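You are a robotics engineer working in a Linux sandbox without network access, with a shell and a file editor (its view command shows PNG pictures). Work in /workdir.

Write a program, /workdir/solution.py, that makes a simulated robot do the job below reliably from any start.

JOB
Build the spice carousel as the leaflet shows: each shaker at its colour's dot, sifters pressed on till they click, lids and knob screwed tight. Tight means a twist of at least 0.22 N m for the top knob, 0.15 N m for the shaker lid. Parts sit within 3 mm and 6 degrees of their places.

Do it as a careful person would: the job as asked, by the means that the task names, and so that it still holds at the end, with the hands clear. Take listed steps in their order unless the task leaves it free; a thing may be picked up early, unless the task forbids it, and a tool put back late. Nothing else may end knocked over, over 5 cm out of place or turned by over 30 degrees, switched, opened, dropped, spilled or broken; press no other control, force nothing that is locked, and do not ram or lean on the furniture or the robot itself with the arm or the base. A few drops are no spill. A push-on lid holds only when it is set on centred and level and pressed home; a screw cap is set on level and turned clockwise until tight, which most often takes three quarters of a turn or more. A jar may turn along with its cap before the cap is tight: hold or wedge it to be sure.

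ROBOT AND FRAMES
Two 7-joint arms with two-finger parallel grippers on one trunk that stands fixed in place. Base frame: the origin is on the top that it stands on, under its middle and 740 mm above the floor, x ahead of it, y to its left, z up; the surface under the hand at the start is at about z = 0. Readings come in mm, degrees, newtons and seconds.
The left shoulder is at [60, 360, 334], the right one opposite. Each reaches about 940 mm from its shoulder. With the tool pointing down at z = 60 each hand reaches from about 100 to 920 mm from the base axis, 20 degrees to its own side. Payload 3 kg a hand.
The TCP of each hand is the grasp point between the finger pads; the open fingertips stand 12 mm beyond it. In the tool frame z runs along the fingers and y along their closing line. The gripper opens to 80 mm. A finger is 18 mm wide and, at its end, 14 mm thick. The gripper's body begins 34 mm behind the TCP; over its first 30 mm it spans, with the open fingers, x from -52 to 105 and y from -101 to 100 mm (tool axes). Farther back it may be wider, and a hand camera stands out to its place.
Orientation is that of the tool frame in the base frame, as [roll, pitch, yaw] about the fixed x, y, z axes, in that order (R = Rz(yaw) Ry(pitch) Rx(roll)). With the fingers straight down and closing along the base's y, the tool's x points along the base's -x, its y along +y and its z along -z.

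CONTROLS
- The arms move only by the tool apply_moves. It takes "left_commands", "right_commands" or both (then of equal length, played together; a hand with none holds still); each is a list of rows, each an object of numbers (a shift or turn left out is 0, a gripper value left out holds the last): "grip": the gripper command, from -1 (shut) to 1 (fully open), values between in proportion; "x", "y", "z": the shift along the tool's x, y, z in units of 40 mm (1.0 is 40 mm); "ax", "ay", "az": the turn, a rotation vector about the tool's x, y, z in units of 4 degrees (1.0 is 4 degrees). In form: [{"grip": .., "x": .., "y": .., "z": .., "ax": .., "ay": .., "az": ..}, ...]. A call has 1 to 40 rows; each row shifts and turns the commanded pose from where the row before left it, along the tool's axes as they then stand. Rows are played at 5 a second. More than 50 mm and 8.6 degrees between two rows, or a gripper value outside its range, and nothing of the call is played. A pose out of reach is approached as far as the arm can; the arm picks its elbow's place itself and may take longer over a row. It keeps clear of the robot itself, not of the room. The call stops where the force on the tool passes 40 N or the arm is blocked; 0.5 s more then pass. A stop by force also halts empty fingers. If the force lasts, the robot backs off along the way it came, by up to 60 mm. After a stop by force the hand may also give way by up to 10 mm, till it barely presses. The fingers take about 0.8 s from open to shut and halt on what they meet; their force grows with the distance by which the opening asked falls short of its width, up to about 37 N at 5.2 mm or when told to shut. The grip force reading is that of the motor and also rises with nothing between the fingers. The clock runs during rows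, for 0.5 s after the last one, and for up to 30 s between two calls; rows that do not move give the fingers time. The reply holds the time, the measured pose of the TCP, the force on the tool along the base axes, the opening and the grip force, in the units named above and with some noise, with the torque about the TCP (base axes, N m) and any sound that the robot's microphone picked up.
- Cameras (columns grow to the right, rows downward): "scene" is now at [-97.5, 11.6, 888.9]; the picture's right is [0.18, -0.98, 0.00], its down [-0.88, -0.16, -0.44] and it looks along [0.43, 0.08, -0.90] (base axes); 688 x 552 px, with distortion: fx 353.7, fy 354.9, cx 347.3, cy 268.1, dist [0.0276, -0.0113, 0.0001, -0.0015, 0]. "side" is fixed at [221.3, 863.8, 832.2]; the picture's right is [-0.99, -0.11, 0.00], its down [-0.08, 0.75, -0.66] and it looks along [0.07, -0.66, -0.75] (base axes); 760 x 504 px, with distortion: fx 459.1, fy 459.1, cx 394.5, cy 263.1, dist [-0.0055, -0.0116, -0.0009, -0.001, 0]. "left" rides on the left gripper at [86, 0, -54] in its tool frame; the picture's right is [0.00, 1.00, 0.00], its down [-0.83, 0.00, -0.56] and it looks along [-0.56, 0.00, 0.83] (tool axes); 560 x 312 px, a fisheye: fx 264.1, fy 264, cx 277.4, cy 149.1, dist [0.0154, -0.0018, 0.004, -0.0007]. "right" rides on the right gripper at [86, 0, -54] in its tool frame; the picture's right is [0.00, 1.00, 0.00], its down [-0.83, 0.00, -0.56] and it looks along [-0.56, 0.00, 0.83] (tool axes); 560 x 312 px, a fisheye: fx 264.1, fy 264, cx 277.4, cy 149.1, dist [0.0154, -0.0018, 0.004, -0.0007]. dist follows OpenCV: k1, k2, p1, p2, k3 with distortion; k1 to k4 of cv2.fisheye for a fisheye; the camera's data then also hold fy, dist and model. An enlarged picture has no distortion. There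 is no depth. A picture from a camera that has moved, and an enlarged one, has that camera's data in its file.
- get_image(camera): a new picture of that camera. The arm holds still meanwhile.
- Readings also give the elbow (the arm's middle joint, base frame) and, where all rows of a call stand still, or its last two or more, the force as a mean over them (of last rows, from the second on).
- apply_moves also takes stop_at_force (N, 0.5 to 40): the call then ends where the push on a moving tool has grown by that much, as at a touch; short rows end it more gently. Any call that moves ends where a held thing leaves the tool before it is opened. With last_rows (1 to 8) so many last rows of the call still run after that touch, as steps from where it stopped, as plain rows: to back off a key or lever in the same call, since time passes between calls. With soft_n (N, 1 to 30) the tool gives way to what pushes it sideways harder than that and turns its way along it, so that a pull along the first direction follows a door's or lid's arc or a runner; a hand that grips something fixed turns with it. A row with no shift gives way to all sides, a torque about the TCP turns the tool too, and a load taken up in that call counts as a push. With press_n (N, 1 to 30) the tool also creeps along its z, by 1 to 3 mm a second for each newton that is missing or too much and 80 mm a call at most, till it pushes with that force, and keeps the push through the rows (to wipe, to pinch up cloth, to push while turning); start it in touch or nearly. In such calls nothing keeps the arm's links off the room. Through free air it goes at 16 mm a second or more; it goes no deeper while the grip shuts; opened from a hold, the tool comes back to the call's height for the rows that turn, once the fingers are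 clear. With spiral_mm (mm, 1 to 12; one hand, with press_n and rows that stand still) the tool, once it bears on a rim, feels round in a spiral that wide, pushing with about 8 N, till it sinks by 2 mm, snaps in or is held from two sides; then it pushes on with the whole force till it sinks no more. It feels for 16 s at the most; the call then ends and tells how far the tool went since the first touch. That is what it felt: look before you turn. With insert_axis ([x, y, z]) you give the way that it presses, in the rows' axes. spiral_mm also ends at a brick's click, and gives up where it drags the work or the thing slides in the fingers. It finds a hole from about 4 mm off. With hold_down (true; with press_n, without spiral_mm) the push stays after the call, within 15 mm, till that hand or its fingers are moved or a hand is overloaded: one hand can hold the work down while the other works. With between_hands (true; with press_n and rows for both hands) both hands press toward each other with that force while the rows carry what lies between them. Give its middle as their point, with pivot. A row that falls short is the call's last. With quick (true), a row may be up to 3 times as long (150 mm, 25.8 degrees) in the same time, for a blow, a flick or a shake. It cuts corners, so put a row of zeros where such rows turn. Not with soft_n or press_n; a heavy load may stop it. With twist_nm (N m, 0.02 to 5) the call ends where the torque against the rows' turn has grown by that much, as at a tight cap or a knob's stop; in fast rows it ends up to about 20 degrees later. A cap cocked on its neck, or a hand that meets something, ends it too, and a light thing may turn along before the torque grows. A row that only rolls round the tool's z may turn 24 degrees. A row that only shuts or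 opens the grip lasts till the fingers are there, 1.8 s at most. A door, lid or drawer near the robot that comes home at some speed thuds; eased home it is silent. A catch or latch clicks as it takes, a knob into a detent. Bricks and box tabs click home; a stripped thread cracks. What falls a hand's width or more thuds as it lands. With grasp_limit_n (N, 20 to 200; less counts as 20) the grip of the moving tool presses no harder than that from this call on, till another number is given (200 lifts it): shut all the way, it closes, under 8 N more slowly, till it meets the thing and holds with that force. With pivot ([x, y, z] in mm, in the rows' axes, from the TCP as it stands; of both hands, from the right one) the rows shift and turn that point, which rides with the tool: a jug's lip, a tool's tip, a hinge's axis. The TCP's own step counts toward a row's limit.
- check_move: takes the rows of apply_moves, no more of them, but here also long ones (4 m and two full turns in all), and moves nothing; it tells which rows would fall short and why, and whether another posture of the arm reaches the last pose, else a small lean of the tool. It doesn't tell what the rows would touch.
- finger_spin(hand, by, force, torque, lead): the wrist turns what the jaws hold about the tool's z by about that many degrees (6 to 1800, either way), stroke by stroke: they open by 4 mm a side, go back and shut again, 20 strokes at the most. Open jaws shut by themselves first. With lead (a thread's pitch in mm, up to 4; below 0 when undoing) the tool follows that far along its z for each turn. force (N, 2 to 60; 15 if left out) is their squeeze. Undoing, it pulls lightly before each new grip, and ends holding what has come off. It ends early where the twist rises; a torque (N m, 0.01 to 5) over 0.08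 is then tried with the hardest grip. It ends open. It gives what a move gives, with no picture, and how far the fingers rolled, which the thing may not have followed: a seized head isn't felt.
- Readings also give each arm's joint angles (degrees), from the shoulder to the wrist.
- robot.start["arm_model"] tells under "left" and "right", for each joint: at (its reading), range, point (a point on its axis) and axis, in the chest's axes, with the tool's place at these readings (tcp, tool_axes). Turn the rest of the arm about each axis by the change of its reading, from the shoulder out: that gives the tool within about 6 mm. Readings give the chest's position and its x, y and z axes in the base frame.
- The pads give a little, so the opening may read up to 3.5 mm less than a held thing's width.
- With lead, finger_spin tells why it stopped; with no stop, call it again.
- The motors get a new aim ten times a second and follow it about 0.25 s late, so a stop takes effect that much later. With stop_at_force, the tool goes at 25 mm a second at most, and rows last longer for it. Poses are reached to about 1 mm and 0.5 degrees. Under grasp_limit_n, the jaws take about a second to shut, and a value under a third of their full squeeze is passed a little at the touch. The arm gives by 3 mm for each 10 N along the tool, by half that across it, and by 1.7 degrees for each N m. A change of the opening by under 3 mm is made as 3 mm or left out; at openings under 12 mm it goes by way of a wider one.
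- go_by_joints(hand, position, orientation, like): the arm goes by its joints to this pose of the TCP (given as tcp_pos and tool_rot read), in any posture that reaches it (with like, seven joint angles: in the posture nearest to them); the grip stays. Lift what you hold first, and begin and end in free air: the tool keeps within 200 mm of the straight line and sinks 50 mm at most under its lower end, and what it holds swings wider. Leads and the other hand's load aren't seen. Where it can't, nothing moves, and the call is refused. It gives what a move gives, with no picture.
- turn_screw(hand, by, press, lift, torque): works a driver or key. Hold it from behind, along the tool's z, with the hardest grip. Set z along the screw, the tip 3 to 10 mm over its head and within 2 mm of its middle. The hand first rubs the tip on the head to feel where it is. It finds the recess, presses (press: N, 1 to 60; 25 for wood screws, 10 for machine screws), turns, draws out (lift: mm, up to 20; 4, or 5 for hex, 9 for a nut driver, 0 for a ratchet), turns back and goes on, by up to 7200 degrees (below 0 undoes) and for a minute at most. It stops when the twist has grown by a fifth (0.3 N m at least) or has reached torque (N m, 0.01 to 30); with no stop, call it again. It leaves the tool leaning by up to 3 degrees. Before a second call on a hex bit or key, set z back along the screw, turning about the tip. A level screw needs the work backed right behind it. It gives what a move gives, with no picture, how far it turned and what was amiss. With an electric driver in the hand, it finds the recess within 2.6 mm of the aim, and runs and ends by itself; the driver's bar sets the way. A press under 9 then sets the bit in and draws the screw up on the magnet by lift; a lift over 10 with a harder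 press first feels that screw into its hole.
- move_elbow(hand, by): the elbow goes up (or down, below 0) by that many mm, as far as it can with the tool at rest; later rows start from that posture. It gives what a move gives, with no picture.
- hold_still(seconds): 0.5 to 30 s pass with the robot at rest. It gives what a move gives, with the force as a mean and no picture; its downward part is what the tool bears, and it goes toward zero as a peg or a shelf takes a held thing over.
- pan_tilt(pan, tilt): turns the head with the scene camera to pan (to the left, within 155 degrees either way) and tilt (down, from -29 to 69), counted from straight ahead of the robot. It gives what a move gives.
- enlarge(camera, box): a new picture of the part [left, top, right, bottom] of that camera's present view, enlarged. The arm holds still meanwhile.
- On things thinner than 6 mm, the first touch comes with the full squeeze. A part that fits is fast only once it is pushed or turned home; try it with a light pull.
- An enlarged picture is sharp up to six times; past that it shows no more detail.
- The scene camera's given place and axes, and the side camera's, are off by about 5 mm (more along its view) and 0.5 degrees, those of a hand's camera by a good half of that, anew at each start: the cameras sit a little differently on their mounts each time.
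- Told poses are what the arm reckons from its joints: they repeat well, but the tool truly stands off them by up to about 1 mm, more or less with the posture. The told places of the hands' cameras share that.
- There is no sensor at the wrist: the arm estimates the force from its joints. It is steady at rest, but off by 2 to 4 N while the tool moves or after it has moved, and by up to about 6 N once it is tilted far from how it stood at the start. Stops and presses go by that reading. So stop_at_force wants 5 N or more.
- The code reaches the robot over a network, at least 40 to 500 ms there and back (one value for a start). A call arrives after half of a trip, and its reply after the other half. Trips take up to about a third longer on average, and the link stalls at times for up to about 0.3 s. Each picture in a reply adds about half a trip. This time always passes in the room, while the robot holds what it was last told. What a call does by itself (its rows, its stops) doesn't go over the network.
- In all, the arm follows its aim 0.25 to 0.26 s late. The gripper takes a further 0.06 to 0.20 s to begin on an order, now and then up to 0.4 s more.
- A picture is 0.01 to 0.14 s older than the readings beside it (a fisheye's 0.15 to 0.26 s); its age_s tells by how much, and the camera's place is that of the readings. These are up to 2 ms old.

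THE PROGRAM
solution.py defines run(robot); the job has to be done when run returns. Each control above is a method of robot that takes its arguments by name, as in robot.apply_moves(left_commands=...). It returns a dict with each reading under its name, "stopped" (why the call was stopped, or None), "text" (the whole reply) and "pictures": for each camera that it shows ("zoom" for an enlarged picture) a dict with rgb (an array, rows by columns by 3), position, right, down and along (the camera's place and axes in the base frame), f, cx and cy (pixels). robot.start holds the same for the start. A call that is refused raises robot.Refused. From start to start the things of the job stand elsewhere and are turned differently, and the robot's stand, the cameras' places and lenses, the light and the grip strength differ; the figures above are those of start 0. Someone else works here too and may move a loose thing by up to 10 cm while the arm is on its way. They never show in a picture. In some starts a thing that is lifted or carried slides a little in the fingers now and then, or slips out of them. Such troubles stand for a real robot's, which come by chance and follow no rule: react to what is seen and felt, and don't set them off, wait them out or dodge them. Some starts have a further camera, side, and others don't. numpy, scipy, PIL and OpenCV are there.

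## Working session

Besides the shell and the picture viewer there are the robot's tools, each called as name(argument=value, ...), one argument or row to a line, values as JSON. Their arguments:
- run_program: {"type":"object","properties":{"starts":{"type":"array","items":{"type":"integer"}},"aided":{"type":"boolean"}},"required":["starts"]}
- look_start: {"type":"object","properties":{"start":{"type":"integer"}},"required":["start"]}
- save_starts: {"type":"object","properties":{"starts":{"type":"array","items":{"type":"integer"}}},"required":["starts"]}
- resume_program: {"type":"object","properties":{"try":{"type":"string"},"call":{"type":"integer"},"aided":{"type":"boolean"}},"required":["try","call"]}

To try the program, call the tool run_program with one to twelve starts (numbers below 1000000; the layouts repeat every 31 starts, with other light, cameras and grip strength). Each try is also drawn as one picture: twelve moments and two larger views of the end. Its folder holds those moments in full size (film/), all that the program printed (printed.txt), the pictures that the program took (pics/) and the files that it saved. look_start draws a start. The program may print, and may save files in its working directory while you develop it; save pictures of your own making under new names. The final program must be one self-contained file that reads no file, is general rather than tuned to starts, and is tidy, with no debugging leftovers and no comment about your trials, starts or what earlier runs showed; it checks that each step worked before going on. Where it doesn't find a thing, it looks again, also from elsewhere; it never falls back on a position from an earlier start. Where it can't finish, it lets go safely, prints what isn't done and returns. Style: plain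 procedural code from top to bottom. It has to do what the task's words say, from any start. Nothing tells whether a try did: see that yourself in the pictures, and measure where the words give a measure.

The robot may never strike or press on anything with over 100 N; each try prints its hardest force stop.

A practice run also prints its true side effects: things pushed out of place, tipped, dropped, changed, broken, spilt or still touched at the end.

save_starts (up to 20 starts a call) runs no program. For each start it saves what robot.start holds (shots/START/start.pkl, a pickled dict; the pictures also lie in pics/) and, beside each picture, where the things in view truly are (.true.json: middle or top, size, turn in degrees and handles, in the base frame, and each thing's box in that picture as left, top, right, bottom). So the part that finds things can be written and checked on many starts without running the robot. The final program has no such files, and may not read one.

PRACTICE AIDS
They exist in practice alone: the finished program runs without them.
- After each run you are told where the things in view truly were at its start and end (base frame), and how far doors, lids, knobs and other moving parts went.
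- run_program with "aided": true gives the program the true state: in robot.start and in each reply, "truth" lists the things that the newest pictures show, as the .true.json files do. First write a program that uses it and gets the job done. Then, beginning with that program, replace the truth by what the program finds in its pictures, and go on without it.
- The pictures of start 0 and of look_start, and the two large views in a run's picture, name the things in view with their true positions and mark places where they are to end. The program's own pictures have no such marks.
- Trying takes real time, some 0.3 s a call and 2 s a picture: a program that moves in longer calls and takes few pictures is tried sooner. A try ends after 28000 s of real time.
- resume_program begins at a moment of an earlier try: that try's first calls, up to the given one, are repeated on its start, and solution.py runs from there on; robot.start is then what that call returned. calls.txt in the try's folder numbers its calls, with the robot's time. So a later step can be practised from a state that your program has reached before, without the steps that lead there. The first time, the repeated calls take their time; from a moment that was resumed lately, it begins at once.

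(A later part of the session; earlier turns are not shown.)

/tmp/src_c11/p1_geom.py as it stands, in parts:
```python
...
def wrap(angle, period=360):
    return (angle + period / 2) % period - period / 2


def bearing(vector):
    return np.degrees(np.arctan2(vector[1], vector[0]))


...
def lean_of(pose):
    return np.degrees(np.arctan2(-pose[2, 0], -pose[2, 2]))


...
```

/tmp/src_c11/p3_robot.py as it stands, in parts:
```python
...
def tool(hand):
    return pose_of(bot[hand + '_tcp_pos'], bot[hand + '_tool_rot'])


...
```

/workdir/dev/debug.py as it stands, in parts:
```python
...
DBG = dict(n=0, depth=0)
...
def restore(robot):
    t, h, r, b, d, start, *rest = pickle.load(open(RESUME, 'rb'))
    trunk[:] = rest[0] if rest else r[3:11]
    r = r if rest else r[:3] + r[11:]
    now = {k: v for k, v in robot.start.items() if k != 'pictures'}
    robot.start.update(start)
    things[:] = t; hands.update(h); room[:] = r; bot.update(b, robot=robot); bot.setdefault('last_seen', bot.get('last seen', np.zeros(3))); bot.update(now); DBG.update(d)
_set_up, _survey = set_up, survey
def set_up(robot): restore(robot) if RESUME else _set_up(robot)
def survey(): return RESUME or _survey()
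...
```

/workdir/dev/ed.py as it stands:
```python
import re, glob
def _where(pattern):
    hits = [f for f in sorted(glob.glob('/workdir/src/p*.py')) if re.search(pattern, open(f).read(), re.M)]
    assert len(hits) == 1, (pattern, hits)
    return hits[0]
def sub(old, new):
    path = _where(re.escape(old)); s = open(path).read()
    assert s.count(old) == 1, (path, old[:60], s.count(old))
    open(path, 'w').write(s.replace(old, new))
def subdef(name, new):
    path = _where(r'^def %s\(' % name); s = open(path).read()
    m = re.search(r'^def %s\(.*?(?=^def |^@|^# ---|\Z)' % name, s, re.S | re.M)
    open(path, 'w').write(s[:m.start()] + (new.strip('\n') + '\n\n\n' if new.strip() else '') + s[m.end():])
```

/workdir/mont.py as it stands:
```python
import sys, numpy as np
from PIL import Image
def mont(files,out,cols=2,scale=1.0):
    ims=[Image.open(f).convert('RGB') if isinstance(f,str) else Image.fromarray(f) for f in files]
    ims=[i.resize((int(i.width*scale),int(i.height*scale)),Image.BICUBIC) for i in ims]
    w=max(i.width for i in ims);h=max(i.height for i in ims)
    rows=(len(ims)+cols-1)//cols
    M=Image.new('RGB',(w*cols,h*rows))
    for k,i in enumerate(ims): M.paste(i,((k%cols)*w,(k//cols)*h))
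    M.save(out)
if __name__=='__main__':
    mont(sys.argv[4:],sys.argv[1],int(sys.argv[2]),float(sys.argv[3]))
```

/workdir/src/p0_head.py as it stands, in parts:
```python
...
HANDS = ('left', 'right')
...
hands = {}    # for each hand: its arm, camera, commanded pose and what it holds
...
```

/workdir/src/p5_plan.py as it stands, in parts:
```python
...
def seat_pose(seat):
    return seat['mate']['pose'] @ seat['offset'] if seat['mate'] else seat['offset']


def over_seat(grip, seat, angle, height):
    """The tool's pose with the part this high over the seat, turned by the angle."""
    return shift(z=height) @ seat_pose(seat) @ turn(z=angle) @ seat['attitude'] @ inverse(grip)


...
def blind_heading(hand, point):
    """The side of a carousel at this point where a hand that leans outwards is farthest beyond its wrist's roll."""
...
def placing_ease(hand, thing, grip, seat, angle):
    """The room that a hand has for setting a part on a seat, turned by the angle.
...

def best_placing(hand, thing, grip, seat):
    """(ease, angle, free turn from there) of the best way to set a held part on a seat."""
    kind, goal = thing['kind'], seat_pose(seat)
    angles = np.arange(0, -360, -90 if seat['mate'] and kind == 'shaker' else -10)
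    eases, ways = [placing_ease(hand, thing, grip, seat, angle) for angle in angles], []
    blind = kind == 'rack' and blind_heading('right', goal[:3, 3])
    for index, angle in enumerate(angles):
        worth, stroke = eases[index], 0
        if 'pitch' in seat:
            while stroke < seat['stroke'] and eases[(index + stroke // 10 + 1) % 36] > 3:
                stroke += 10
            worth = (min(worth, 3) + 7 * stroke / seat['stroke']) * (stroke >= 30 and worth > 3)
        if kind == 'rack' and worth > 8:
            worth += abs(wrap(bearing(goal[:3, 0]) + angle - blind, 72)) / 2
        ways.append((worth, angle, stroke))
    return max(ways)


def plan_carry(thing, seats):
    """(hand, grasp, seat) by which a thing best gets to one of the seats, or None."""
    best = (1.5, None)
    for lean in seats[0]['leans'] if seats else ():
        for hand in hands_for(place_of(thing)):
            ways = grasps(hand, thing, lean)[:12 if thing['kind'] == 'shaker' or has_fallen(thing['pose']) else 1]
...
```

resume_program(
  try="036_start37",
  call=1040,
)

```text
start 37: the program ran to its end; ended at 2351 s after 79 calls; force stops 2, the hardest at 40 N; side effects: none; picture: runs/037_start37/film.png
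truly, at the start (base frame, mm): carousel foot middle [344.0, 182.0, 79.0], turned -5.0 degrees; glide ring middle [485.0, 219.0, 5.0], turned -90.0 degrees; jar rack middle [395.0, 552.0, 31.0], turned -137.0 degrees; handle sleeve middle [281.0, 317.0, 30.0], turned -159.0 degrees; cumin shaker middle [419.0, -244.0, 42.0], turned 154.0 degrees; chilli shaker middle [419.0, -44.0, 42.0], turned 152.0 degrees; garlic shaker middle [614.0, -161.0, 42.0], turned 66.0 degrees; oregano shaker middle [513.0, -50.0, 42.0], turned 81.0 degrees; paprika shaker middle [500.0, -229.0, 42.0], turned -28.0 degrees; top knob middle [505.0, 317.0, 12.0], turned -104.0 degrees; sifter middle [347.0, 64.0, 5.0], turned -166.0 degrees; shaker lid middle [438.0, 65.0, 12.0], turned 35.0 degrees; sifter middle [244.0, -66.0, 5.0], turned 165.0 degrees; shaker lid middle [411.0, -121.0, 12.0], turned -109.0 degrees; sifter middle [155.0, -63.0, 5.0], turned -120.0 degrees; shaker lid middle [334.0, -86.0, 12.0], turned -80.0 degrees
truly, at the end (base frame, mm): carousel foot middle [361.0, 121.0, 79.0], turned -6.0 degrees; glide ring middle [361.0, 121.0, 18.0], turned -93.0 degrees; jar rack middle [361.0, 121.0, 54.0], turned 82.0 degrees; handle sleeve middle [361.0, 121.0, 115.0], turned -168.0 degrees; cumin shaker middle [427.0, 111.0, 70.0], turned -99.0 degrees; chilli shaker middle [392.0, 181.0, 70.0], turned -26.0 degrees; garlic shaker middle [315.0, 167.0, 70.0], turned -46.0 degrees; oregano shaker middle [302.0, 91.0, 70.0], turned 118.0 degrees; paprika shaker middle [372.0, 55.0, 70.0], turned 99.0 degrees; top knob middle [361.0, 121.0, 157.0], turned -34.0 degrees; sifter middle [392.0, 181.0, 111.0], turned 55.0 degrees; shaker lid middle [392.0, 181.0, 106.0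], turned -3.0 degrees; sifter middle [427.0, 111.0, 110.0], turned 103.0 degrees; shaker lid middle [372.0, 55.0, 106.0], turned -165.0 degrees; sifter middle [372.0, 55.0, 110.0], turned 175.0 degrees; shaker lid middle [427.0, 111.0, 106.0], turned 21.0 degrees
```

```bash
cd /workdir; grep -v 'twist ->' runs/037_start37/log.txt | cut -c1-210 | head -70; cat runs/037_start37/printed.txt
```

```text
2179.7 c1040  next_part =========== lid
2189.3 c1045   take_in -> e211 lid(332,-445) | 1 loose
2189.3 c1045   plan_carry -> lid [ 332.4 -445.     1.7] ('right', '(332.4 -445.0 22.0 h170.0 l-20.0)', '(314.1 166.1 93.9 y136.7 t0.0)')
2189.3 c1045  take right lid
2199.6 c1048   locate -> e212 lid (332.7 -444.5 0.4 y0.0 t0.0) was (332.4 -445.0 1.7 y0.0 t0.0) w 0.73
2206.0 c1051   fit_in_hand -> e213 lid reach 3 shift [-0.3  0.   0.2] turn [ 0.  -0.6 -0. ] w 0.72
2206.0 c1051  take -> (332.1 -444.7 22.3 h170.1 l-19.9) F[-1.5, -0.6, 0.8] M[-0.01, -0.01, 0.14] gap 42.2
2206.0 c1051  bring right
2219.3 c1057   locate -> e214 rack (360.2 120.3 23.4 y-8.1 t0.0) was (360.7 120.1 23.3 y-8.3 t0.0) w 0.67
2219.3 c1058   locate -> e215 sifter (312.6 167.7 105.0 y137.0 t0.0) was (313.3 166.1 104.9 y137.0 t0.0) w 0.65
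2219.3 c1059   fit_in_hand -> e216 lid reach 2 shift [-1.3  0.1  0.4] turn [ 0.  -2.1  0. ] w 0.76
2223.9 c1061   fit_in_hand -> e217 lid reach 2 shift [-0.   0.1 -0. ] turn [-0. -0.  0.] w 0.76
2228.7 c1063     . row 4 (right hand): touch  (313.5 168.6 137.7 h6.9 l-22.2) F [-1.1, 0.2, 1.1] M [0.15, 0.03, 0.11] gap 42.2
2230.2 c1064     . row 3 (right hand): touch  (313.4 168.6 137.7 h6.9 l-22.2) F [-1.2, 1.1, 0.8] M [0.05, -0.08, -0.02] gap 42.2
2246.1 c1065     . row 5 (right hand): it sank and bears again, or is held from two sides ['the right tool went since the first touch: [1.3, -2.0, -16.5]'] (314.8 166.9 121.4 h6.1 l-22.0) F [-0.7, -0.5, 2.2] M 
2247.2 c1066   lower_onto -> True over 4.1 (314.9 167.1 121.3 h6.1 l-22.1) F[-0.8, -1.8, 6.5] M[0.22, 0.12, 0.04] gap 42.2
2247.2 c1066  bring -> stroke 100 over 4.1 off [ 1.6 -0.9] (314.9 167.1 121.3 h6.1 l-22.1) F[-0.8, -1.8, 6.5] M[0.22, 0.12, 0.04] gap 42.2 J [ 65.  23.   1. 124. -44.  28. -82.]
2252.0 c1068  tighten -> False angle 0 limit 0.37 (314.1 166.5 120.3 h266.2 l-22.0) F[-4.2, -0.5, 10.1] M[-0.03, -0.04, 0.16] gap 42.2
2261.2 c1072  grip_anew -> (315.0 166.6 120.7 h6.4 l-22.4) F[-0.4, 1.4, 1.7] M[0.04, 0.2, -0.16] gap 42.8
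2266.0 c1074  tighten -> False angle 0 limit 0.38 (313.5 165.7 120.0 h266.5 l-22.5) F[-2.4, -0.7, 5.4] M[0.15, 0.08, 0.14] gap 42.8
2277.7 c1080  grip_anew -> (314.9 167.4 119.7 h6.3 l-22.3) F[-1.2, 0.2, 1.9] M[0.2, 0.13, -0.15] gap 42.5
2282.5 c1082  tighten -> False angle 0 limit 0.37 (313.7 166.0 118.4 h266.2 l-22.7) F[-1.9, -1.4, 6.5] M[0.24, 0.09, 0.14] gap 42.5
2293.4 c1087  grip_anew -> (314.4 167.2 118.6 h6.0 l-22.1) F[0.4, 0.1, 1.2] M[0.15, 0.07, 0.03] gap 42.2
2298.3 c1089  tighten -> False angle 0 limit 0.37 (314.4 166.8 117.6 h266.0 l-22.0) F[-3.1, -2.6, 7.9] M[0.2, 0.04, 0.19] gap 42.2
2307.4 c1093  grip_anew -> (314.2 167.5 118.3 h6.2 l-22.1) F[-2.6, -1.3, 4.3] M[0.32, -0.16, -0.03] gap 42.8
2312.2 c1095  tighten -> False angle 0 limit 0.37 (315.1 166.1 117.4 h266.2 l-22.3) F[-4.9, -1.7, 8.3] M[0.21, -0.03, 0.17] gap 42.8
2321.2 c1099  grip_anew -> (315.3 167.1 117.0 h6.0 l-22.5) F[-1.5, -0.2, 0.7] M[0.25, -0.01, 0.04] gap 42.5
2334.7 c1110  tighten -> True angle 75 limit 0.37 (314.2 167.0 116.2 h-41.8 l-22.6) F[-1.8, -2.7, 7.7] M[0.18, -0.07, 0.65] gap 42.5
2334.7 c1110  screw_down -> 600 (314.2 167.0 116.2 h-41.8 l-22.6) F[-1.8, -2.7, 7.7] M[0.18, -0.07, 0.65] gap 42.5
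2339.6 c1114  locate -> e218 lid (314.2 167.1 94.0 y137.0 t0.0) was (312.6 167.7 94.0 y137.0 t0.0) w 0.76
2339.6 c1114  recover 
2350.3 c1119  END cpu 4 [('foot', None, '(360.2 120.6 0.0 y-2.0 t0.0)'), ('ring', None, '(360.2 120.8 14.3 y-2.0 t0.0)'), ('rack', None, '(360.2 120.3 23.3 y-8.1 t0.0)'), ('sleeve', None, '(359.7 121.2 85.2 y-8
```

```bash
cd /workdir && python3 - <<'E'
exec(open('/workdir/dev/ed.py').read())
subdef('best_placing', '''
def best_placing(hand, thing, grip, seat):
    """(ease, angle, free turn from there) of the best way to set a held part on a seat.

    A rack is turned so that no pocket lies on the blind side. A hand that leans backwards sees less
    of a thread, so that is its last choice.
    """
    kind, goal = thing['kind'], seat_pose(seat)
    angles = np.arange(0, -360, -90 if seat['mate'] and kind == 'shaker' else -10)
    eases, ways = [placing_ease(hand, thing, grip, seat, angle) for angle in angles], []
    blind = kind == 'rack' and blind_heading('right', goal[:3, 3])
    for index, angle in enumerate(angles):
        worth, stroke = eases[index], 0
        if 'pitch' in seat:
            while stroke < seat['stroke'] and eases[(index + stroke // 10 + 1) % 36] > 3:
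                stroke += 10
            merit = 7 if lean_of(over_seat(grip, seat, angle, 0)) > -6 else 2
            worth = (3 + merit * stroke / seat['stroke']) * (stroke >= 30 and worth > 3)
        if kind == 'rack' and worth > 8:
            worth += abs(wrap(bearing(goal[:3, 0]) + angle - blind, 72)) / 2
        ways.append((worth, angle, stroke))
    return max(ways)
''')
E
grep -v 'twist ->' runs/036_start36/log.txt | awk '$2>="c495" || 1' | grep -n -m1 'c525 ' ; grep -v 'twist ->' runs/036_start36/log.txt | grep -A32 -m1 'c525 ' | cut -c1-200; dev/mk 036_start36 525
```

```text
247:1190.0 c525  locate -> e119 shaker (282.9 86.9 29.3 y-149.3 t0.0) was (283.3 87.5 29.3 y-149.6 t0.0) w 0.77
1190.0 c525  locate -> e119 shaker (282.9 86.9 29.3 y-149.3 t0.0) was (283.3 87.5 29.3 y-149.6 t0.0) w 0.77
1190.0 c525  next_part =========== shaker
1195.8 c529   take_in -> e120 shaker(493,-176) shaker(443,-302) shaker(620,-161) lid(419,-180) lid(358,-229) lid(352,-59) | 13 loose
1201.0 c532   locate -> e121 shaker (492.4 -175.6 0.0 y-15.5 t0.0) was (492.7 -175.7 -1.3 y-14.5 t0.0) w 0.77
1201.0 c532   spice_of -> cumin [0.47, 0.26, 0.04]
1201.0 c532   plan_carry -> shaker [ 492.7 -175.7   -1.3] ('right', '(492.7 -175.7 78.2 h205.5 l12.0)', '(290.9 164.9 29.3 y138.4 t0.0)')
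1201.0 c532  take right shaker
1207.3 c535   locate -> e122 shaker (493.1 -175.3 0.1 y-14.2 t0.0) was (492.7 -175.7 -1.3 y-14.5 t0.0) w 0.77
1213.6 c538   fit_in_hand -> e123 shaker reach 3 shift [-0.7 -0.5  0.1] turn [ 0.3 -0.4 -0.3] w 0.64
1213.6 c538  take -> (493.0 -175.0 78.5 h205.4 l11.8) F[0.0, -0.9, 0.8] M[0.0, 0.09, 0.02] gap 35.1
1213.6 c538  bring right
1216.3 c539     . row 5 (right hand): the held thing left the tool  (481.1 -180.8 147.3 h205.5 l11.7) F [1.5, 0.7, 0.7] M [-0.01, 0.33, -0.06] gap 0.0
1216.3 c539   !! bring Setback('the shaker has slipped out of the fingers')
1216.3 c539  recover 
1216.3 c539   lose_sight_of shaker [ 481.  -181.    68.8]
1219.2 c541  find_carousel 
1223.6 c544   locate -> e124 rack (340.4 120.9 22.0 y-5.7 t0.0) was (340.3 121.0 23.3 y-5.6 t0.0) w 0.87
1223.6 c544  next_part =========== shaker
1230.3 c547   scan_fallen ['shaker'] [('shaker', array([ 497., -259.,   27.]), -110, 786)]
1230.3 c547   take_in -> e125 shaker(620,-161) shaker(442,-305) sifter(339,-141) lid(419,-180) lid(357,-229) lid(352,-60) shaker(497,-259) | 13 loose
1246.0 c550   scan_fallen ['shaker'] []
1246.0 c550   take_in -> e126 shaker(443,-305) shaker(619,-161) sifter(339,-141) lid(357,-229) lid(420,-180) | 13 loose
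1263.0 c553   scan_fallen ['shaker'] []
1263.0 c553   take_in -> e127 shaker(620,-161) shaker(443,-305) sifter(339,-141) lid(421,-181) lid(309,-329) lid(358,-230) lid(352,-60) | 13 loose
1263.0 c553   lose_sight_of shaker [ 496.8 -259.3   27.1]
1283.5 c556   scan_fallen ['shaker'] []
1283.5 c556   take_in -> e128 shaker(443,-305) shaker(619,-161) sifter(339,-141) lid(358,-229) lid(420,-180) | 12 loose
1300.2 c559   scan_fallen ['shaker'] [('shaker', array([ 497., -260.,   23.]), -110, 889)]
1300.2 c559   take_in -> e129 shaker(620,-161) lid(421,-181) shaker(497,-260) | 13 loose
1325.9 c562   scan_fallen ['shaker'] []
1325.9 c562   take_in -> e130 shaker(619,-161) shaker(442,-305) sifter(338,-141) lid(357,-230) lid(419,-180) | 13 loose
1341.3 c565   scan_fallen ['shaker'] []
1341.3 c565   take_in -> e131 shaker(620,-161) shaker(443,-305) sifter(339,-142) lid(421,-181) lid(309,-329) lid(358,-230) lid(352,-60) | 13 loose
2220 lines
/workdir/runs/036_start36/state_c0525.pkl
```

```bash
cd /workdir && python3 - <<'E'
s=open('dev/debug.py').read()
s=s.replace("bot.update(now); DBG.update(d)\n","bot.update(now); DBG.update(d)\n    for k in HANDS: hands[k]['aim'] = tool(k)\n")
open('dev/debug.py','w').write(s)
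E
dev/mk 036_start36 525 1
```

```text
2221 lines
/workdir/runs/036_start36/state_c0525.pkl
```

resume_program(
  try="036_start36",
  call=541,
)

```text
start 36: the program ran to its end; ended at 1424 s after 77 calls; force stops 0; side effects: none; picture: runs/038_start36/film.png
truly, at the start (base frame, mm): carousel foot middle [226.0, 217.0, 79.0], turned -34.0 degrees; glide ring middle [449.0, 303.0, 5.0], turned -94.0 degrees; jar rack middle [208.0, 580.0, 31.0], turned 40.0 degrees; handle sleeve middle [354.0, 178.0, 30.0], turned -62.0 degrees; cumin shaker middle [493.0, -175.0, 42.0], turned -105.0 degrees; chilli shaker middle [392.0, 106.0, 42.0], turned -170.0 degrees; garlic shaker middle [442.0, -301.0, 42.0], turned 162.0 degrees; oregano shaker middle [430.0, 18.0, 42.0], turned 125.0 degrees; paprika shaker middle [429.0, -99.0, 42.0], turned 63.0 degrees; top knob middle [361.0, 389.0, 12.0], turned -87.0 degrees; sifter middle [174.0, 84.0, 5.0], turned 148.0 degrees; shaker lid middle [300.0, 43.0, 12.0], turned 30.0 degrees; sifter middle [123.0, 8.0, 5.0], turned -74.0 degrees; shaker lid middle [352.0, -59.0, 12.0], turned 81.0 degrees; sifter middle [274.0, -115.0, 5.0], turned -111.0 degrees; shaker lid middle [287.0, -45.0, 12.0], turned -91.0 degrees
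truly, at the end (base frame, mm): carousel foot middle [340.0, 121.0, 79.0], turned -31.0 degrees; glide ring middle [341.0, 121.0, 18.0], turned 85.0 degrees; jar rack middle [340.0, 121.0, 54.0], turned -132.0 degrees; handle sleeve middle [340.0, 121.0, 115.0], turned -89.0 degrees; cumin shaker middle [560.0, -260.0, 42.0], turned -70.0 degrees; chilli shaker middle [283.0, 87.0, 70.0], turned -150.0 degrees; garlic shaker middle [481.0, -420.0, 42.0], turned 40.0 degrees; oregano shaker middle [407.0, 115.0, 70.0], turned -96.0 degrees; paprika shaker middle [367.0, 182.0, 70.0], turned -114.0 degrees; top knob middle [340.0, 121.0, 157.0], turned 138.0 degrees; sifter middle [340.0, -140.0, 5.0], turned 97.0 degrees; shaker lid middle [420.0, -180.0, 12.0], turned -170.0 degrees; sifter middle [92.0, -61.0, 5.0], turned -74.0 degrees; shaker lid middle [352.0, -59.0, 12.0], turned 81.0 degrees; sifter middle [274.0, -115.0, 5.0], turned -111.0 degrees; shaker lid middle [287.0, -45.0, 12.0], turned -91.0 degrees
not done: 2 x shaker
not done: 5 x sifter
not done: 5 x lid
```

```bash
cd /workdir && grep -v 'twist ->' runs/038_start36/log.txt | cut -c1-200 | head -70
```

```text
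1219.2 c525  next_part =========== shaker
1223.1 c528   lose_sight_of shaker [ 493.3 -175.4   -1.1]
1223.1 c528   scan_fallen ['shaker'] [('shaker', array([ 496., -260.,   23.]), -109, 561)]
1223.1 c528   take_in -> e120 shaker(442,-305) shaker(620,-161) sifter(339,-141) lid(420,-180) lid(358,-229) lid(352,-60) shaker(496,-260) | 13 loose
1234.7 c531   scan_fallen ['shaker'] [('shaker', array([ 495., -260.,   22.]), -108, 562)]
1234.7 c531   take_in -> e121 shaker(443,-305) shaker(619,-161) sifter(338,-141) lid(419,-180) lid(357,-229) shaker(495,-260) | 13 loose
1234.7 c531   set_aside shaker (507.7 -220.4 22.3 y163.9 t89.8)
1234.7 c531    plan_carry -> shaker [ 494.8 -259.8   22.4] None
1234.7 c531    plan_carry -> shaker [ 494.8 -259.8   22.4] None
1234.7 c531    plan_carry -> shaker [ 442.5 -304.9   -1.9] ('right', '(442.5 -304.9 79.4 h66.3 l-25.0)', '(480.0 -420.0 0.0 y0.0 t0.0)')
1234.7 c531    take right shaker
1259.0 c534     locate -> e122 shaker (441.5 -304.8 -0.2 y-25.8 t0.0) was (442.5 -304.9 -1.9 y-23.7 t0.0) w 0.76
1265.3 c537     fit_in_hand -> e123 shaker reach 3 shift [-0.3 -0.   0.1] turn [-0.3 -0.3  0.5] w 0.71
1265.3 c537    take -> (441.3 -304.1 79.5 h66.2 l-25.1) F[1.7, 0.1, 0.4] M[0.09, 0.31, 0.0] gap 35.1
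1267.7 c538    put_down right [ 480. -420.]
1278.6 c542     fit_in_hand -> e124 shaker reach 2 shift [-0.4  0.1 -0. ] turn [ 0.  -0.2 -0.1] w 0.70
1287.4 c544       . row 5 (right hand): touch  (481.3 -420.5 79.5 h-47.3 l-25.2) F [0.9, 1.0, 2.1] M [-0.19, 0.35, 0.07] gap 35.1
1296.3 c550   scan_fallen ['shaker'] [('shaker', array([ 495., -260.,   22.]), -109, 576)]
1296.3 c550   take_in -> e125 shaker(619,-161) shaker(481,-421) sifter(338,-141) lid(420,-181) lid(357,-230) shaker(495,-260) | 13 loose
1305.1 c552   scan_fallen ['shaker'] [('shaker', array([ 495., -260.,   22.]), -108, 568)]
1305.1 c552   take_in -> e126 shaker(619,-161) shaker(481,-421) sifter(339,-141) lid(358,-229) lid(420,-180) shaker(495,-260) | 13 loose
1305.1 c552   set_aside shaker (508.1 -220.4 22.2 y163.8 t89.9)
1305.1 c552    plan_carry -> shaker [ 495.  -259.8   22.3] ('right', '(483.4 -294.9 23.0 h71.6 l-35.0)', '(560.0 -260.0 0.0 y0.0 t0.0)')
1305.1 c552    take right shaker
1326.3 c555     locate -> e127 shaker (508.7 -221.0 21.7 y-24.8 t89.9) was (508.1 -220.4 22.2 y163.8 t89.9) w 0.74
1332.3 c558     fit_in_hand -> e128 shaker reach 3 shift [-0.9 -0.3  0.7] turn [ 1.4 -0.7  0.9] w 0.71
1332.3 c558    take -> (483.2 -295.7 23.4 h71.7 l-35.0) F[0.5, 0.1, -1.1] M[0.03, 0.19, -0.04] gap 34.8
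1334.7 c559    put_down right [ 560. -260.]
1343.8 c562     swing_to odd right 2 (558.5 -260.4 256.7 h210.2 l54.0) [  11.   -6.    3.  144.  128.   17. -140.]
1347.0 c564     fit_in_hand -> e129 shaker reach 2 shift [ 0.5  0.2 -0.5] turn [-0.3  0.2 -0.1] w 0.75
1355.8 c566       . row 6 (right hand): touch  (559.4 -260.4 79.2 h209.5 l54.5) F [0.1, -0.2, 0.1] M [-0.03, 0.19, -0.09] gap 34.8
1366.6 c572   take_in -> e130 shaker(560,-261) shaker(620,-162) lid(420,-181) lid(358,-230) | 13 loose
1371.8 c575   take_in -> e131 shaker(620,-161) shaker(561,-261) lid(422,-181) | 13 loose
1377.7 c578   locate -> e132 shaker (619.2 -160.7 0.1 y0.8 t0.0) was (620.2 -161.3 -1.1 y0.7 t0.0) w 0.78
1377.7 c578   spice_of -> oregano [0.19, 0.59, 0.11]
1377.7 c578   plan_carry -> shaker [ 620.2 -161.3   -1.1] ('right', '(620.2 -161.3 78.2 h180.7 l12.0)', '(406.1 114.5 29.3 y-5.6 t0.0)')
1377.7 c578  take right shaker
1383.5 c581   locate -> e133 shaker (619.5 -160.5 0.2 y0.2 t0.0) was (620.2 -161.3 -1.1 y0.7 t0.0) w 0.80
1390.1 c584   fit_in_hand -> e134 shaker reach 3 shift [-1.2 -0.7  0.1] turn [ 0.5 -1.   0. ] w 0.68
1390.1 c584  take -> (619.3 -160.1 78.0 h180.7 l12.1) F[-0.1, -1.0, 0.5] M[0.05, 0.1, 0.13] gap 35.1
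1390.1 c584  bring right
1402.2 c589   locate -> e135 rack (340.5 120.9 22.0 y-5.7 t0.0) was (340.3 121.0 23.3 y-5.6 t0.0) w 0.73
1402.2 c590   fit_in_hand -> e136 shaker reach 2 shift [-0.2  0.   0.9] turn [-0.   0.6  0.3] w 0.72
1407.0 c592   fit_in_hand -> e137 shaker reach 2 shift [ 0.1  0.3 -0.2] turn [-0.2  0.  -0.2] w 0.74
1412.0 c594   lower_onto -> True over -1.1 (408.2 114.3 106.9 h-5.2 l12.8) F[0.2, 0.5, 1.6] M[-0.15, 0.14, 0.04] gap 35.1
1412.0 c594  bring -> stroke 0 over -1.1 off [ 0.4 -0.2] (408.2 114.3 106.9 h-5.2 l12.8) F[0.2, 0.5, 1.6] M[-0.15, 0.14, 0.04] gap 35.1 J [  48.   29.    3.  113.   12.   46. -133.]
1415.1 c597  locate -> e138 shaker (407.2 114.7 29.0 y-6.1 t0.0) was (406.3 114.3 29.3 y-5.7 t0.0) w 0.70
1415.1 c597  recover 
1424.1 c601  END cpu 50 [('foot', None, '(340.7 121.7 0.0 y-0.3 t0.0)'), ('ring', None, '(340.5 121.7 14.3 y-0.3 t0.0)'), ('rack', None, '(340.5 120.9 23.3 y-5.7 t0.0)'), ('sleeve', None, '(340.3 120.
```

```bash
cd /workdir && cat /tmp/st.sh; (bash /tmp/st.sh > /tmp/st.out 2>&1; tail -40 /tmp/st.out | cut -c1-160)
```

```text
cd /workdir; export OMP_NUM_THREADS=1
python3 dev/scantest.py 034_start7 034_start2 034_start12 028_start4 028_start5 028_start1 &
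python3 dev/scantest.py 034_start9 034_start11 034_start0 028_start10 028_start13 031_start3 &
wait
python3 - <<'G'
import pickle,sys
sys.path.insert(0,'/workdir')
from mont import mont
ims=pickle.load(open('/tmp/scan_034_start7.pkl','rb'))+pickle.load(open('/tmp/scan_034_start9.pkl','rb'))
print(len(ims)); mont(ims[:108],'/workdir/v/a.png',12,0.8)
G
{'sifter': 277, 'lid': 472, 'foot': 85, 'shaker': 207, 'ring': 91, 'sleeve': 67, 'rack': 17, 'knob': 85} 7
{'sifter': 405, 'lid': 547, 'foot': 106, 'ring': 95, 'rack': 12, 'shaker': 262, 'knob': 100, 'sleeve': 81} 17
24
```

```bash
cd /workdir && export OMP_NUM_THREADS=1; (python3 dev/fake.py 0:21 2:22 5:23 7:24 > /tmp/f1.out 2>&1 &  python3 dev/fake.py 1:21 3:22 6:23 8:24 > /tmp/f2.out 2>&1; wait); cat /tmp/f1.out /tmp/f2.out | cut -c1-250; dev/mk
```

```text
0 21 ok 119s site [380.  40.] moves 9 strokes [240, 100, 100, 100, 100, 70] {'no clear way for the left hand': 1} []
2 22 ok 134s site [320.  80.] moves 8 strokes [240, 100, 70, 100, 100, 40] {'no clear way for the left hand': 1} ['LIMIT right [340. 143. 193.] -1']
5 23 ok 88s site [340. 120.] moves 6 strokes [240, 100, 90, 100, 100, 40] {} []
7 24 ok 114s site [360. 140.] moves 8 strokes [240, 100, 100, 100, 100, 40] {} []
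1 21 ok 81s site [480. -80.] moves 5 strokes [240, 100, 100, 100, 100, 100] {} []
3 22 ok 87s site [380.  80.] moves 8 strokes [240, 100, 100, 100, 40, 70] {} ['LIMIT right [ 400. -100.   30.] -90']
6 23 ok 43s site [360. 120.] moves 2 strokes [240, 100, 100, 100, 70, 40] {} []
8 24 ok 73s site [400.  60.] moves 5 strokes [240, 100, 100, 100, 100, 40] {} []
2221 lines
```

run_program(
  starts=[62,64,69,71,73,76],
)

```text
start 62: the program ran to its end; ended at 2251 s after 1152 calls; force stops 0; side effects: none; picture: runs/039_start62/film.png
truly, at the start (base frame, mm): carousel foot middle [227.0, 332.0, 79.0], turned 83.0 degrees; glide ring middle [164.0, 153.0, 5.0], turned 142.0 degrees; jar rack middle [448.0, 515.0, 31.0], turned -6.0 degrees; handle sleeve middle [317.0, 208.0, 30.0], turned -165.0 degrees; cumin shaker middle [389.0, -247.0, 42.0], turned -124.0 degrees; chilli shaker middle [498.0, 113.0, 42.0], turned -37.0 degrees; garlic shaker middle [517.0, -303.0, 42.0], turned -119.0 degrees; oregano shaker middle [386.0, -86.0, 42.0], turned 131.0 degrees; paprika shaker middle [636.0, -131.0, 42.0], turned -167.0 degrees; top knob middle [431.0, 285.0, 12.0], turned -143.0 degrees; sifter middle [287.0, 149.0, 5.0], turned 104.0 degrees; shaker lid middle [331.0, 72.0, 12.0], turned 147.0 degrees; sifter middle [120.0, -2.0, 5.0], turned -167.0 degrees; shaker lid middle [310.0, -28.0, 12.0], turned -169.0 degrees; sifter middle [130.0, -133.0, 5.0], turned -99.0 degrees; shaker lid middle [459.0, -170.0, 12.0], turned 154.0 degrees
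truly, at the end (base frame, mm): carousel foot middle [361.0, 1.0, 79.0], turned 84.0 degrees; glide ring middle [361.0, 1.0, 18.0], turned 141.0 degrees; jar rack middle [361.0, 0.0, 54.0], turned -103.0 degrees; handle sleeve middle [361.0, 1.0, 115.0], turned -142.0 degrees; cumin shaker middle [296.0, 16.0, 70.0], turned 76.0 degrees; chilli shaker middle [326.0, -57.0, 70.0], turned -32.0 degrees; garlic shaker middle [404.0, -50.0, 70.0], turned 40.0 degrees; oregano shaker middle [422.0, 25.0, 70.0], turned -68.0 degrees; paprika shaker middle [356.0, 66.0, 70.0], turned 4.0 degrees; top knob middle [361.0, 1.0, 157.0], turned 41.0 degrees; sifter middle [326.0, -57.0, 110.0], turned -141.0 degrees; shaker lid middle [326.0, -57.0, 106.0], turned -147.0 degrees; sifter middle [296.0, 16.0, 110.0], turned 149.0 degrees; shaker lid middle [296.0, 16.0, 105.0], turned -164.0 degrees; sifter middle [422.0, 25.0, 110.0], turned -118.0 degrees; shaker lid middle [422.0, 25.0, 106.0], turned 156.0 degrees
1819 s: no room to set the lid on its place

start 64: the program ran to its end; ended at 2453 s after 1444 calls; force stops 0; side effects: none; picture: runs/039_start64/film.png
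truly, at the start (base frame, mm): carousel foot middle [158.0, 190.0, 79.0], turned -21.0 degrees; glide ring middle [205.0, 362.0, 5.0], turned 121.0 degrees; jar rack middle [270.0, 583.0, 31.0], turned -159.0 degrees; handle sleeve middle [399.0, 269.0, 30.0], turned 92.0 degrees; cumin shaker middle [397.0, -121.0, 42.0], turned 100.0 degrees; chilli shaker middle [402.0, 180.0, 42.0], turned 177.0 degrees; garlic shaker middle [474.0, -260.0, 42.0], turned -177.0 degrees; oregano shaker middle [430.0, 4.0, 42.0], turned -174.0 degrees; paprika shaker middle [482.0, -124.0, 42.0], turned 81.0 degrees; top knob middle [403.0, 323.0, 12.0], turned -52.0 degrees; sifter middle [169.0, 61.0, 5.0], turned -5.0 degrees; shaker lid middle [371.0, 88.0, 12.0], turned 115.0 degrees; sifter middle [83.0, 36.0, 5.0], turned -87.0 degrees; shaker lid middle [261.0, 37.0, 12.0], turned -120.0 degrees; sifter middle [116.0, -103.0, 5.0], turned 176.0 degrees; shaker lid middle [362.0, -49.0, 12.0], turned -80.0 degrees
truly, at the end (base frame, mm): carousel foot middle [455.0, -97.0, 79.0], turned -168.0 degrees; glide ring middle [455.0, -97.0, 18.0], turned 18.0 degrees; jar rack middle [455.0, -98.0, 54.0], turned -156.0 degrees; handle sleeve middle [456.0, -97.0, 115.0], turned 31.0 degrees; cumin shaker middle [429.0, -36.0, 70.0], turned 113.0 degrees; chilli shaker middle [390.0, -104.0, 70.0], turned 96.0 degrees; garlic shaker middle [442.0, -163.0, 70.0], turned 167.0 degrees; oregano shaker middle [513.0, -131.0, 70.0], turned -31.0 degrees; paprika shaker middle [505.0, -54.0, 70.0], turned -140.0 degrees; top knob middle [455.0, -97.0, 157.0], turned 89.0 degrees; sifter middle [442.0, -163.0, 110.0], turned -58.0 degrees; shaker lid middle [442.0, -163.0,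 106.0], turned 82.0 degrees; shaker lid middle [390.0, -104.0, 106.0], turned 61.0 degrees; sifter middle [513.0, -131.0, 110.0], turned -163.0 degrees; shaker lid middle [429.0, -36.0, 106.0], turned 143.0 degrees; sifter middle [505.0, -54.0, 110.0], turned -92.0 degrees
540 s: the right arm finds no way
834 s: the knob has not become tight

start 69: the program ran to its end; ended at 2073 s after 1199 calls; force stops 0; side effects: none; picture: runs/039_start69/film.png
truly, at the start (base frame, mm): carousel foot middle [384.0, 213.0, 79.0], turned -13.0 degrees; glide ring middle [252.0, 328.0, 5.0], turned 173.0 degrees; jar rack middle [374.0, 570.0, 31.0], turned 100.0 degrees; handle sleeve middle [505.0, 255.0, 30.0], turned -64.0 degrees; cumin shaker middle [437.0, -153.0, 42.0], turned -93.0 degrees; chilli shaker middle [496.0, 96.0, 42.0], turned -90.0 degrees; garlic shaker middle [351.0, -270.0, 42.0], turned 69.0 degrees; oregano shaker middle [407.0, 77.0, 42.0], turned -104.0 degrees; paprika shaker middle [463.0, -61.0, 42.0], turned -73.0 degrees; top knob middle [460.0, 347.0, 12.0], turned -46.0 degrees; sifter middle [145.0, 142.0, 5.0], turned 148.0 degrees; shaker lid middle [246.0, 177.0, 12.0], turned -105.0 degrees; sifter middle [109.0, 66.0, 5.0], turned 9.0 degrees; shaker lid middle [224.0, 95.0, 12.0], turned -150.0 degrees; sifter middle [232.0, 13.0, 5.0], turned 76.0 degrees; shaker lid middle [354.0, 2.0, 12.0], turned -134.0 degrees
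truly, at the end (base frame, mm): carousel foot middle [379.0, 161.0, 79.0], turned -16.0 degrees; glide ring middle [379.0, 161.0, 18.0], turned 172.0 degrees; jar rack middle [379.0, 160.0, 54.0], turned -113.0 degrees; handle sleeve middle [379.0, 161.0, 115.0], turned -46.0 degrees; cumin shaker middle [318.0, 187.0, 70.0], turned -114.0 degrees; chilli shaker middle [336.0, 110.0, 70.0], turned -41.0 degrees; garlic shaker middle [414.0, 105.0, 70.0], turned 30.0 degrees; oregano shaker middle [444.0, 175.0, 70.0], turned -166.0 degrees; paprika shaker middle [385.0, 227.0, 70.0], turned 173.0 degrees; top knob middle [379.0, 161.0, 157.0], turned -64.0 degrees; sifter middle [444.0, 175.0, 110.0], turned -128.0 degrees; shaker lid middle [336.0, 110.0, 106.0], turned 66.0 degrees; shaker lid middle [444.0, 175.0, 106.0], turned -130.0 degrees; sifter middle [385.0, 227.0, 110.0], turned -159.0 degrees; shaker lid middle [414.0, 105.0, 106.0], turned 167.0 degrees; sifter middle [414.0, 105.0, 110.0], turned -160.0 degrees
231 s: the fingers have missed the shaker

start 71: the program ran to its end; ended at 1165 s after 559 calls; force stops 0; side effects: none; picture: runs/039_start71/film.png
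truly, at the start (base frame, mm): carousel foot middle [320.0, 190.0, 79.0], turned -90.0 degrees; glide ring middle [179.0, 145.0, 5.0], turned 32.0 degrees; jar rack middle [344.0, 452.0, 31.0], turned 140.0 degrees; handle sleeve middle [187.0, 266.0, 30.0], turned -134.0 degrees; cumin shaker middle [382.0, -223.0, 42.0], turned -79.0 degrees; chilli shaker middle [456.0, 74.0, 42.0], turned 110.0 degrees; garlic shaker middle [549.0, -289.0, 42.0], turned 96.0 degrees; oregano shaker middle [456.0, -34.0, 42.0], turned 161.0 degrees; paprika shaker middle [450.0, -159.0, 42.0], turned 105.0 degrees; top knob middle [474.0, 213.0, 12.0], turned -6.0 degrees; sifter middle [163.0, 62.0, 5.0], turned -3.0 degrees; shaker lid middle [336.0, 29.0, 12.0], turned -37.0 degrees; sifter middle [259.0, -41.0, 5.0], turned 116.0 degrees; shaker lid middle [361.0, -50.0, 12.0], turned 79.0 degrees; sifter middle [133.0, -129.0, 5.0], turned -91.0 degrees; shaker lid middle [330.0, -123.0, 12.0], turned -110.0 degrees
truly, at the end (base frame, mm): carousel foot middle [341.0, 119.0, 79.0], turned -90.0 degrees; glide ring middle [340.0, 119.0, 18.0], turned 30.0 degrees; jar rack middle [341.0, 119.0, 54.0], turned 42.0 degrees; handle sleeve middle [341.0, 120.0, 115.0], turned -112.0 degrees; cumin shaker middle [382.0, -223.0, 42.0], turned -79.0 degrees; chilli shaker middle [461.0, 301.0, 42.0], turned 90.0 degrees; garlic shaker middle [549.0, -289.0, 42.0], turned 96.0 degrees; oregano shaker middle [456.0, -34.0, 42.0], turned 161.0 degrees; paprika shaker middle [450.0, -159.0, 42.0], turned 105.0 degrees; top knob middle [341.0, 119.0, 157.0], turned 137.0 degrees; sifter middle [201.0, -178.0, 5.0], turned 7.0 degrees; shaker lid middle [561.0, -180.0, 12.0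], turned -87.0 degrees; sifter middle [259.0, -41.0, 5.0], turned 116.0 degrees; shaker lid middle [361.0, -50.0, 12.0], turned 79.0 degrees; sifter middle [133.0, -129.0, 5.0], turned -91.0 degrees; shaker lid middle [330.0, -123.0, 12.0], turned -110.0 degrees
940 s: the carousel cannot be made out
960 s: the carousel cannot be made out
980 s: the carousel cannot be made out
1000 s: the carousel cannot be made out
1020 s: the carousel cannot be made out
1040 s: the carousel cannot be made out
1060 s: the carousel cannot be made out
1080 s: the carousel cannot be made out
1100 s: the carousel cannot be made out
1120 s: the carousel cannot be made out
1140 s: the carousel cannot be made out
1160 s: the carousel cannot be made out
not done: 5 x shaker
not done: 5 x sifter
not done: 5 x lid

start 73: the program ran to its end; ended at 2100 s after 1096 calls; force stops 0; side effects: none; picture: runs/039_start73/film.png
truly, at the start (base frame, mm): carousel foot middle [197.0, 77.0, 79.0], turned 76.0 degrees; glide ring middle [415.0, 42.0, 5.0], turned -65.0 degrees; jar rack middle [299.0, 448.0, 31.0], turned -128.0 degrees; handle sleeve middle [318.0, 123.0, 30.0], turned 53.0 degrees; cumin shaker middle [489.0, -265.0, 42.0], turned -162.0 degrees; chilli shaker middle [415.0, -59.0, 42.0], turned -40.0 degrees; garlic shaker middle [590.0, -336.0, 42.0], turned 26.0 degrees; oregano shaker middle [450.0, -171.0, 42.0], turned -85.0 degrees; paprika shaker middle [415.0, -253.0, 42.0], turned 90.0 degrees; top knob middle [433.0, 179.0, 12.0], turned -80.0 degrees; sifter middle [191.0, -57.0, 5.0], turned 104.0 degrees; shaker lid middle [316.0, -39.0, 12.0], turned 98.0 degrees; sifter middle [197.0, -127.0, 5.0], turned -126.0 degrees; shaker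 lid middle [362.0, -143.0, 12.0], turned -76.0 degrees; sifter middle [205.0, -206.0, 5.0], turned -43.0 degrees; shaker lid middle [348.0, -265.0, 12.0], turned -62.0 degrees
truly, at the end (base frame, mm): carousel foot middle [360.0, 140.0, 79.0], turned 75.0 degrees; glide ring middle [361.0, 140.0, 18.0], turned -66.0 degrees; jar rack middle [360.0, 140.0, 54.0], turned -108.0 degrees; handle sleeve middle [360.0, 140.0, 115.0], turned 73.0 degrees; cumin shaker middle [297.0, 160.0, 70.0], turned 162.0 degrees; chilli shaker middle [321.0, 86.0, 70.0], turned -38.0 degrees; garlic shaker middle [399.0, 87.0, 70.0], turned 124.0 degrees; oregano shaker middle [423.0, 161.0, 70.0], turned 108.0 degrees; paprika shaker middle [360.0, 206.0, 70.0], turned 179.0 degrees; top knob middle [360.0, 140.0, 157.0], turned -118.0 degrees; sifter middle [321.0, 86.0, 110.0], turned -91.0 degrees; shaker lid middle [321.0, 86.0, 106.0], turned -49.0 degrees; sifter middle [423.0, 161.0, 110.0], turned -178.0 degrees; shaker lid middle [423.0, 161.0, 106.0], turned 61.0 degrees; sifter middle [360.0, 206.0, 110.0], turned -45.0 degrees; shaker lid middle [399.0, 87.0, 106.0], turned 122.0 degrees

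start 76: the program ran to its end; ended at 2368 s after 1189 calls; force stops 0; side effects: none; picture: runs/039_start76/film.png
truly, at the start (base frame, mm): carousel foot middle [290.0, 197.0, 79.0], turned 23.0 degrees; glide ring middle [454.0, 148.0, 5.0], turned -75.0 degrees; jar rack middle [296.0, 501.0, 31.0], turned -145.0 degrees; handle sleeve middle [466.0, 312.0, 30.0], turned -98.0 degrees; cumin shaker middle [466.0, -272.0, 42.0], turned 105.0 degrees; chilli shaker middle [421.0, -11.0, 42.0], turned 119.0 degrees; garlic shaker middle [322.0, -431.0, 42.0], turned -30.0 degrees; oregano shaker middle [498.0, -52.0, 42.0], turned 42.0 degrees; paprika shaker middle [488.0, -158.0, 42.0], turned -61.0 degrees; top knob middle [356.0, 316.0, 12.0], turned -4.0 degrees; sifter middle [114.0, 122.0, 5.0], turned -72.0 degrees; shaker lid middle [335.0, 30.0, 12.0], turned -88.0 degrees; sifter middle [205.0, -66.0, 5.0], turned 112.0 degrees; shaker lid middle [321.0, -58.0, 12.0], turned 120.0 degrees; sifter middle [221.0, -178.0, 5.0], turned -54.0 degrees; shaker lid middle [407.0, -184.0, 12.0], turned -76.0 degrees
truly, at the end (base frame, mm): carousel foot middle [380.0, 160.0, 79.0], turned 21.0 degrees; glide ring middle [381.0, 160.0, 18.0], turned -77.0 degrees; jar rack middle [380.0, 160.0, 54.0], turned 33.0 degrees; handle sleeve middle [380.0, 160.0, 115.0], turned -84.0 degrees; cumin shaker middle [416.0, 105.0, 70.0], turned -150.0 degrees; chilli shaker middle [443.0, 178.0, 70.0], turned 13.0 degrees; garlic shaker middle [384.0, 225.0, 70.0], turned -2.0 degrees; oregano shaker middle [318.0, 185.0, 70.0], turned -22.0 degrees; paprika shaker middle [338.0, 110.0, 70.0], turned -40.0 degrees; top knob middle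 [380.0, 160.0, 157.0], turned 167.0 degrees; sifter middle [443.0, 178.0, 110.0], turned -61.0 degrees; shaker lid middle [443.0, 178.0, 105.0], turned -96.0 degrees; sifter middle [416.0, 105.0, 110.0], turned 57.0 degrees; shaker lid middle [416.0, 105.0, 105.0], turned 21.0 degrees; sifter middle [384.0, 225.0, 110.0], turned -88.0 degrees; shaker lid middle [338.0, 110.0, 106.0], turned 131.0 degrees
```

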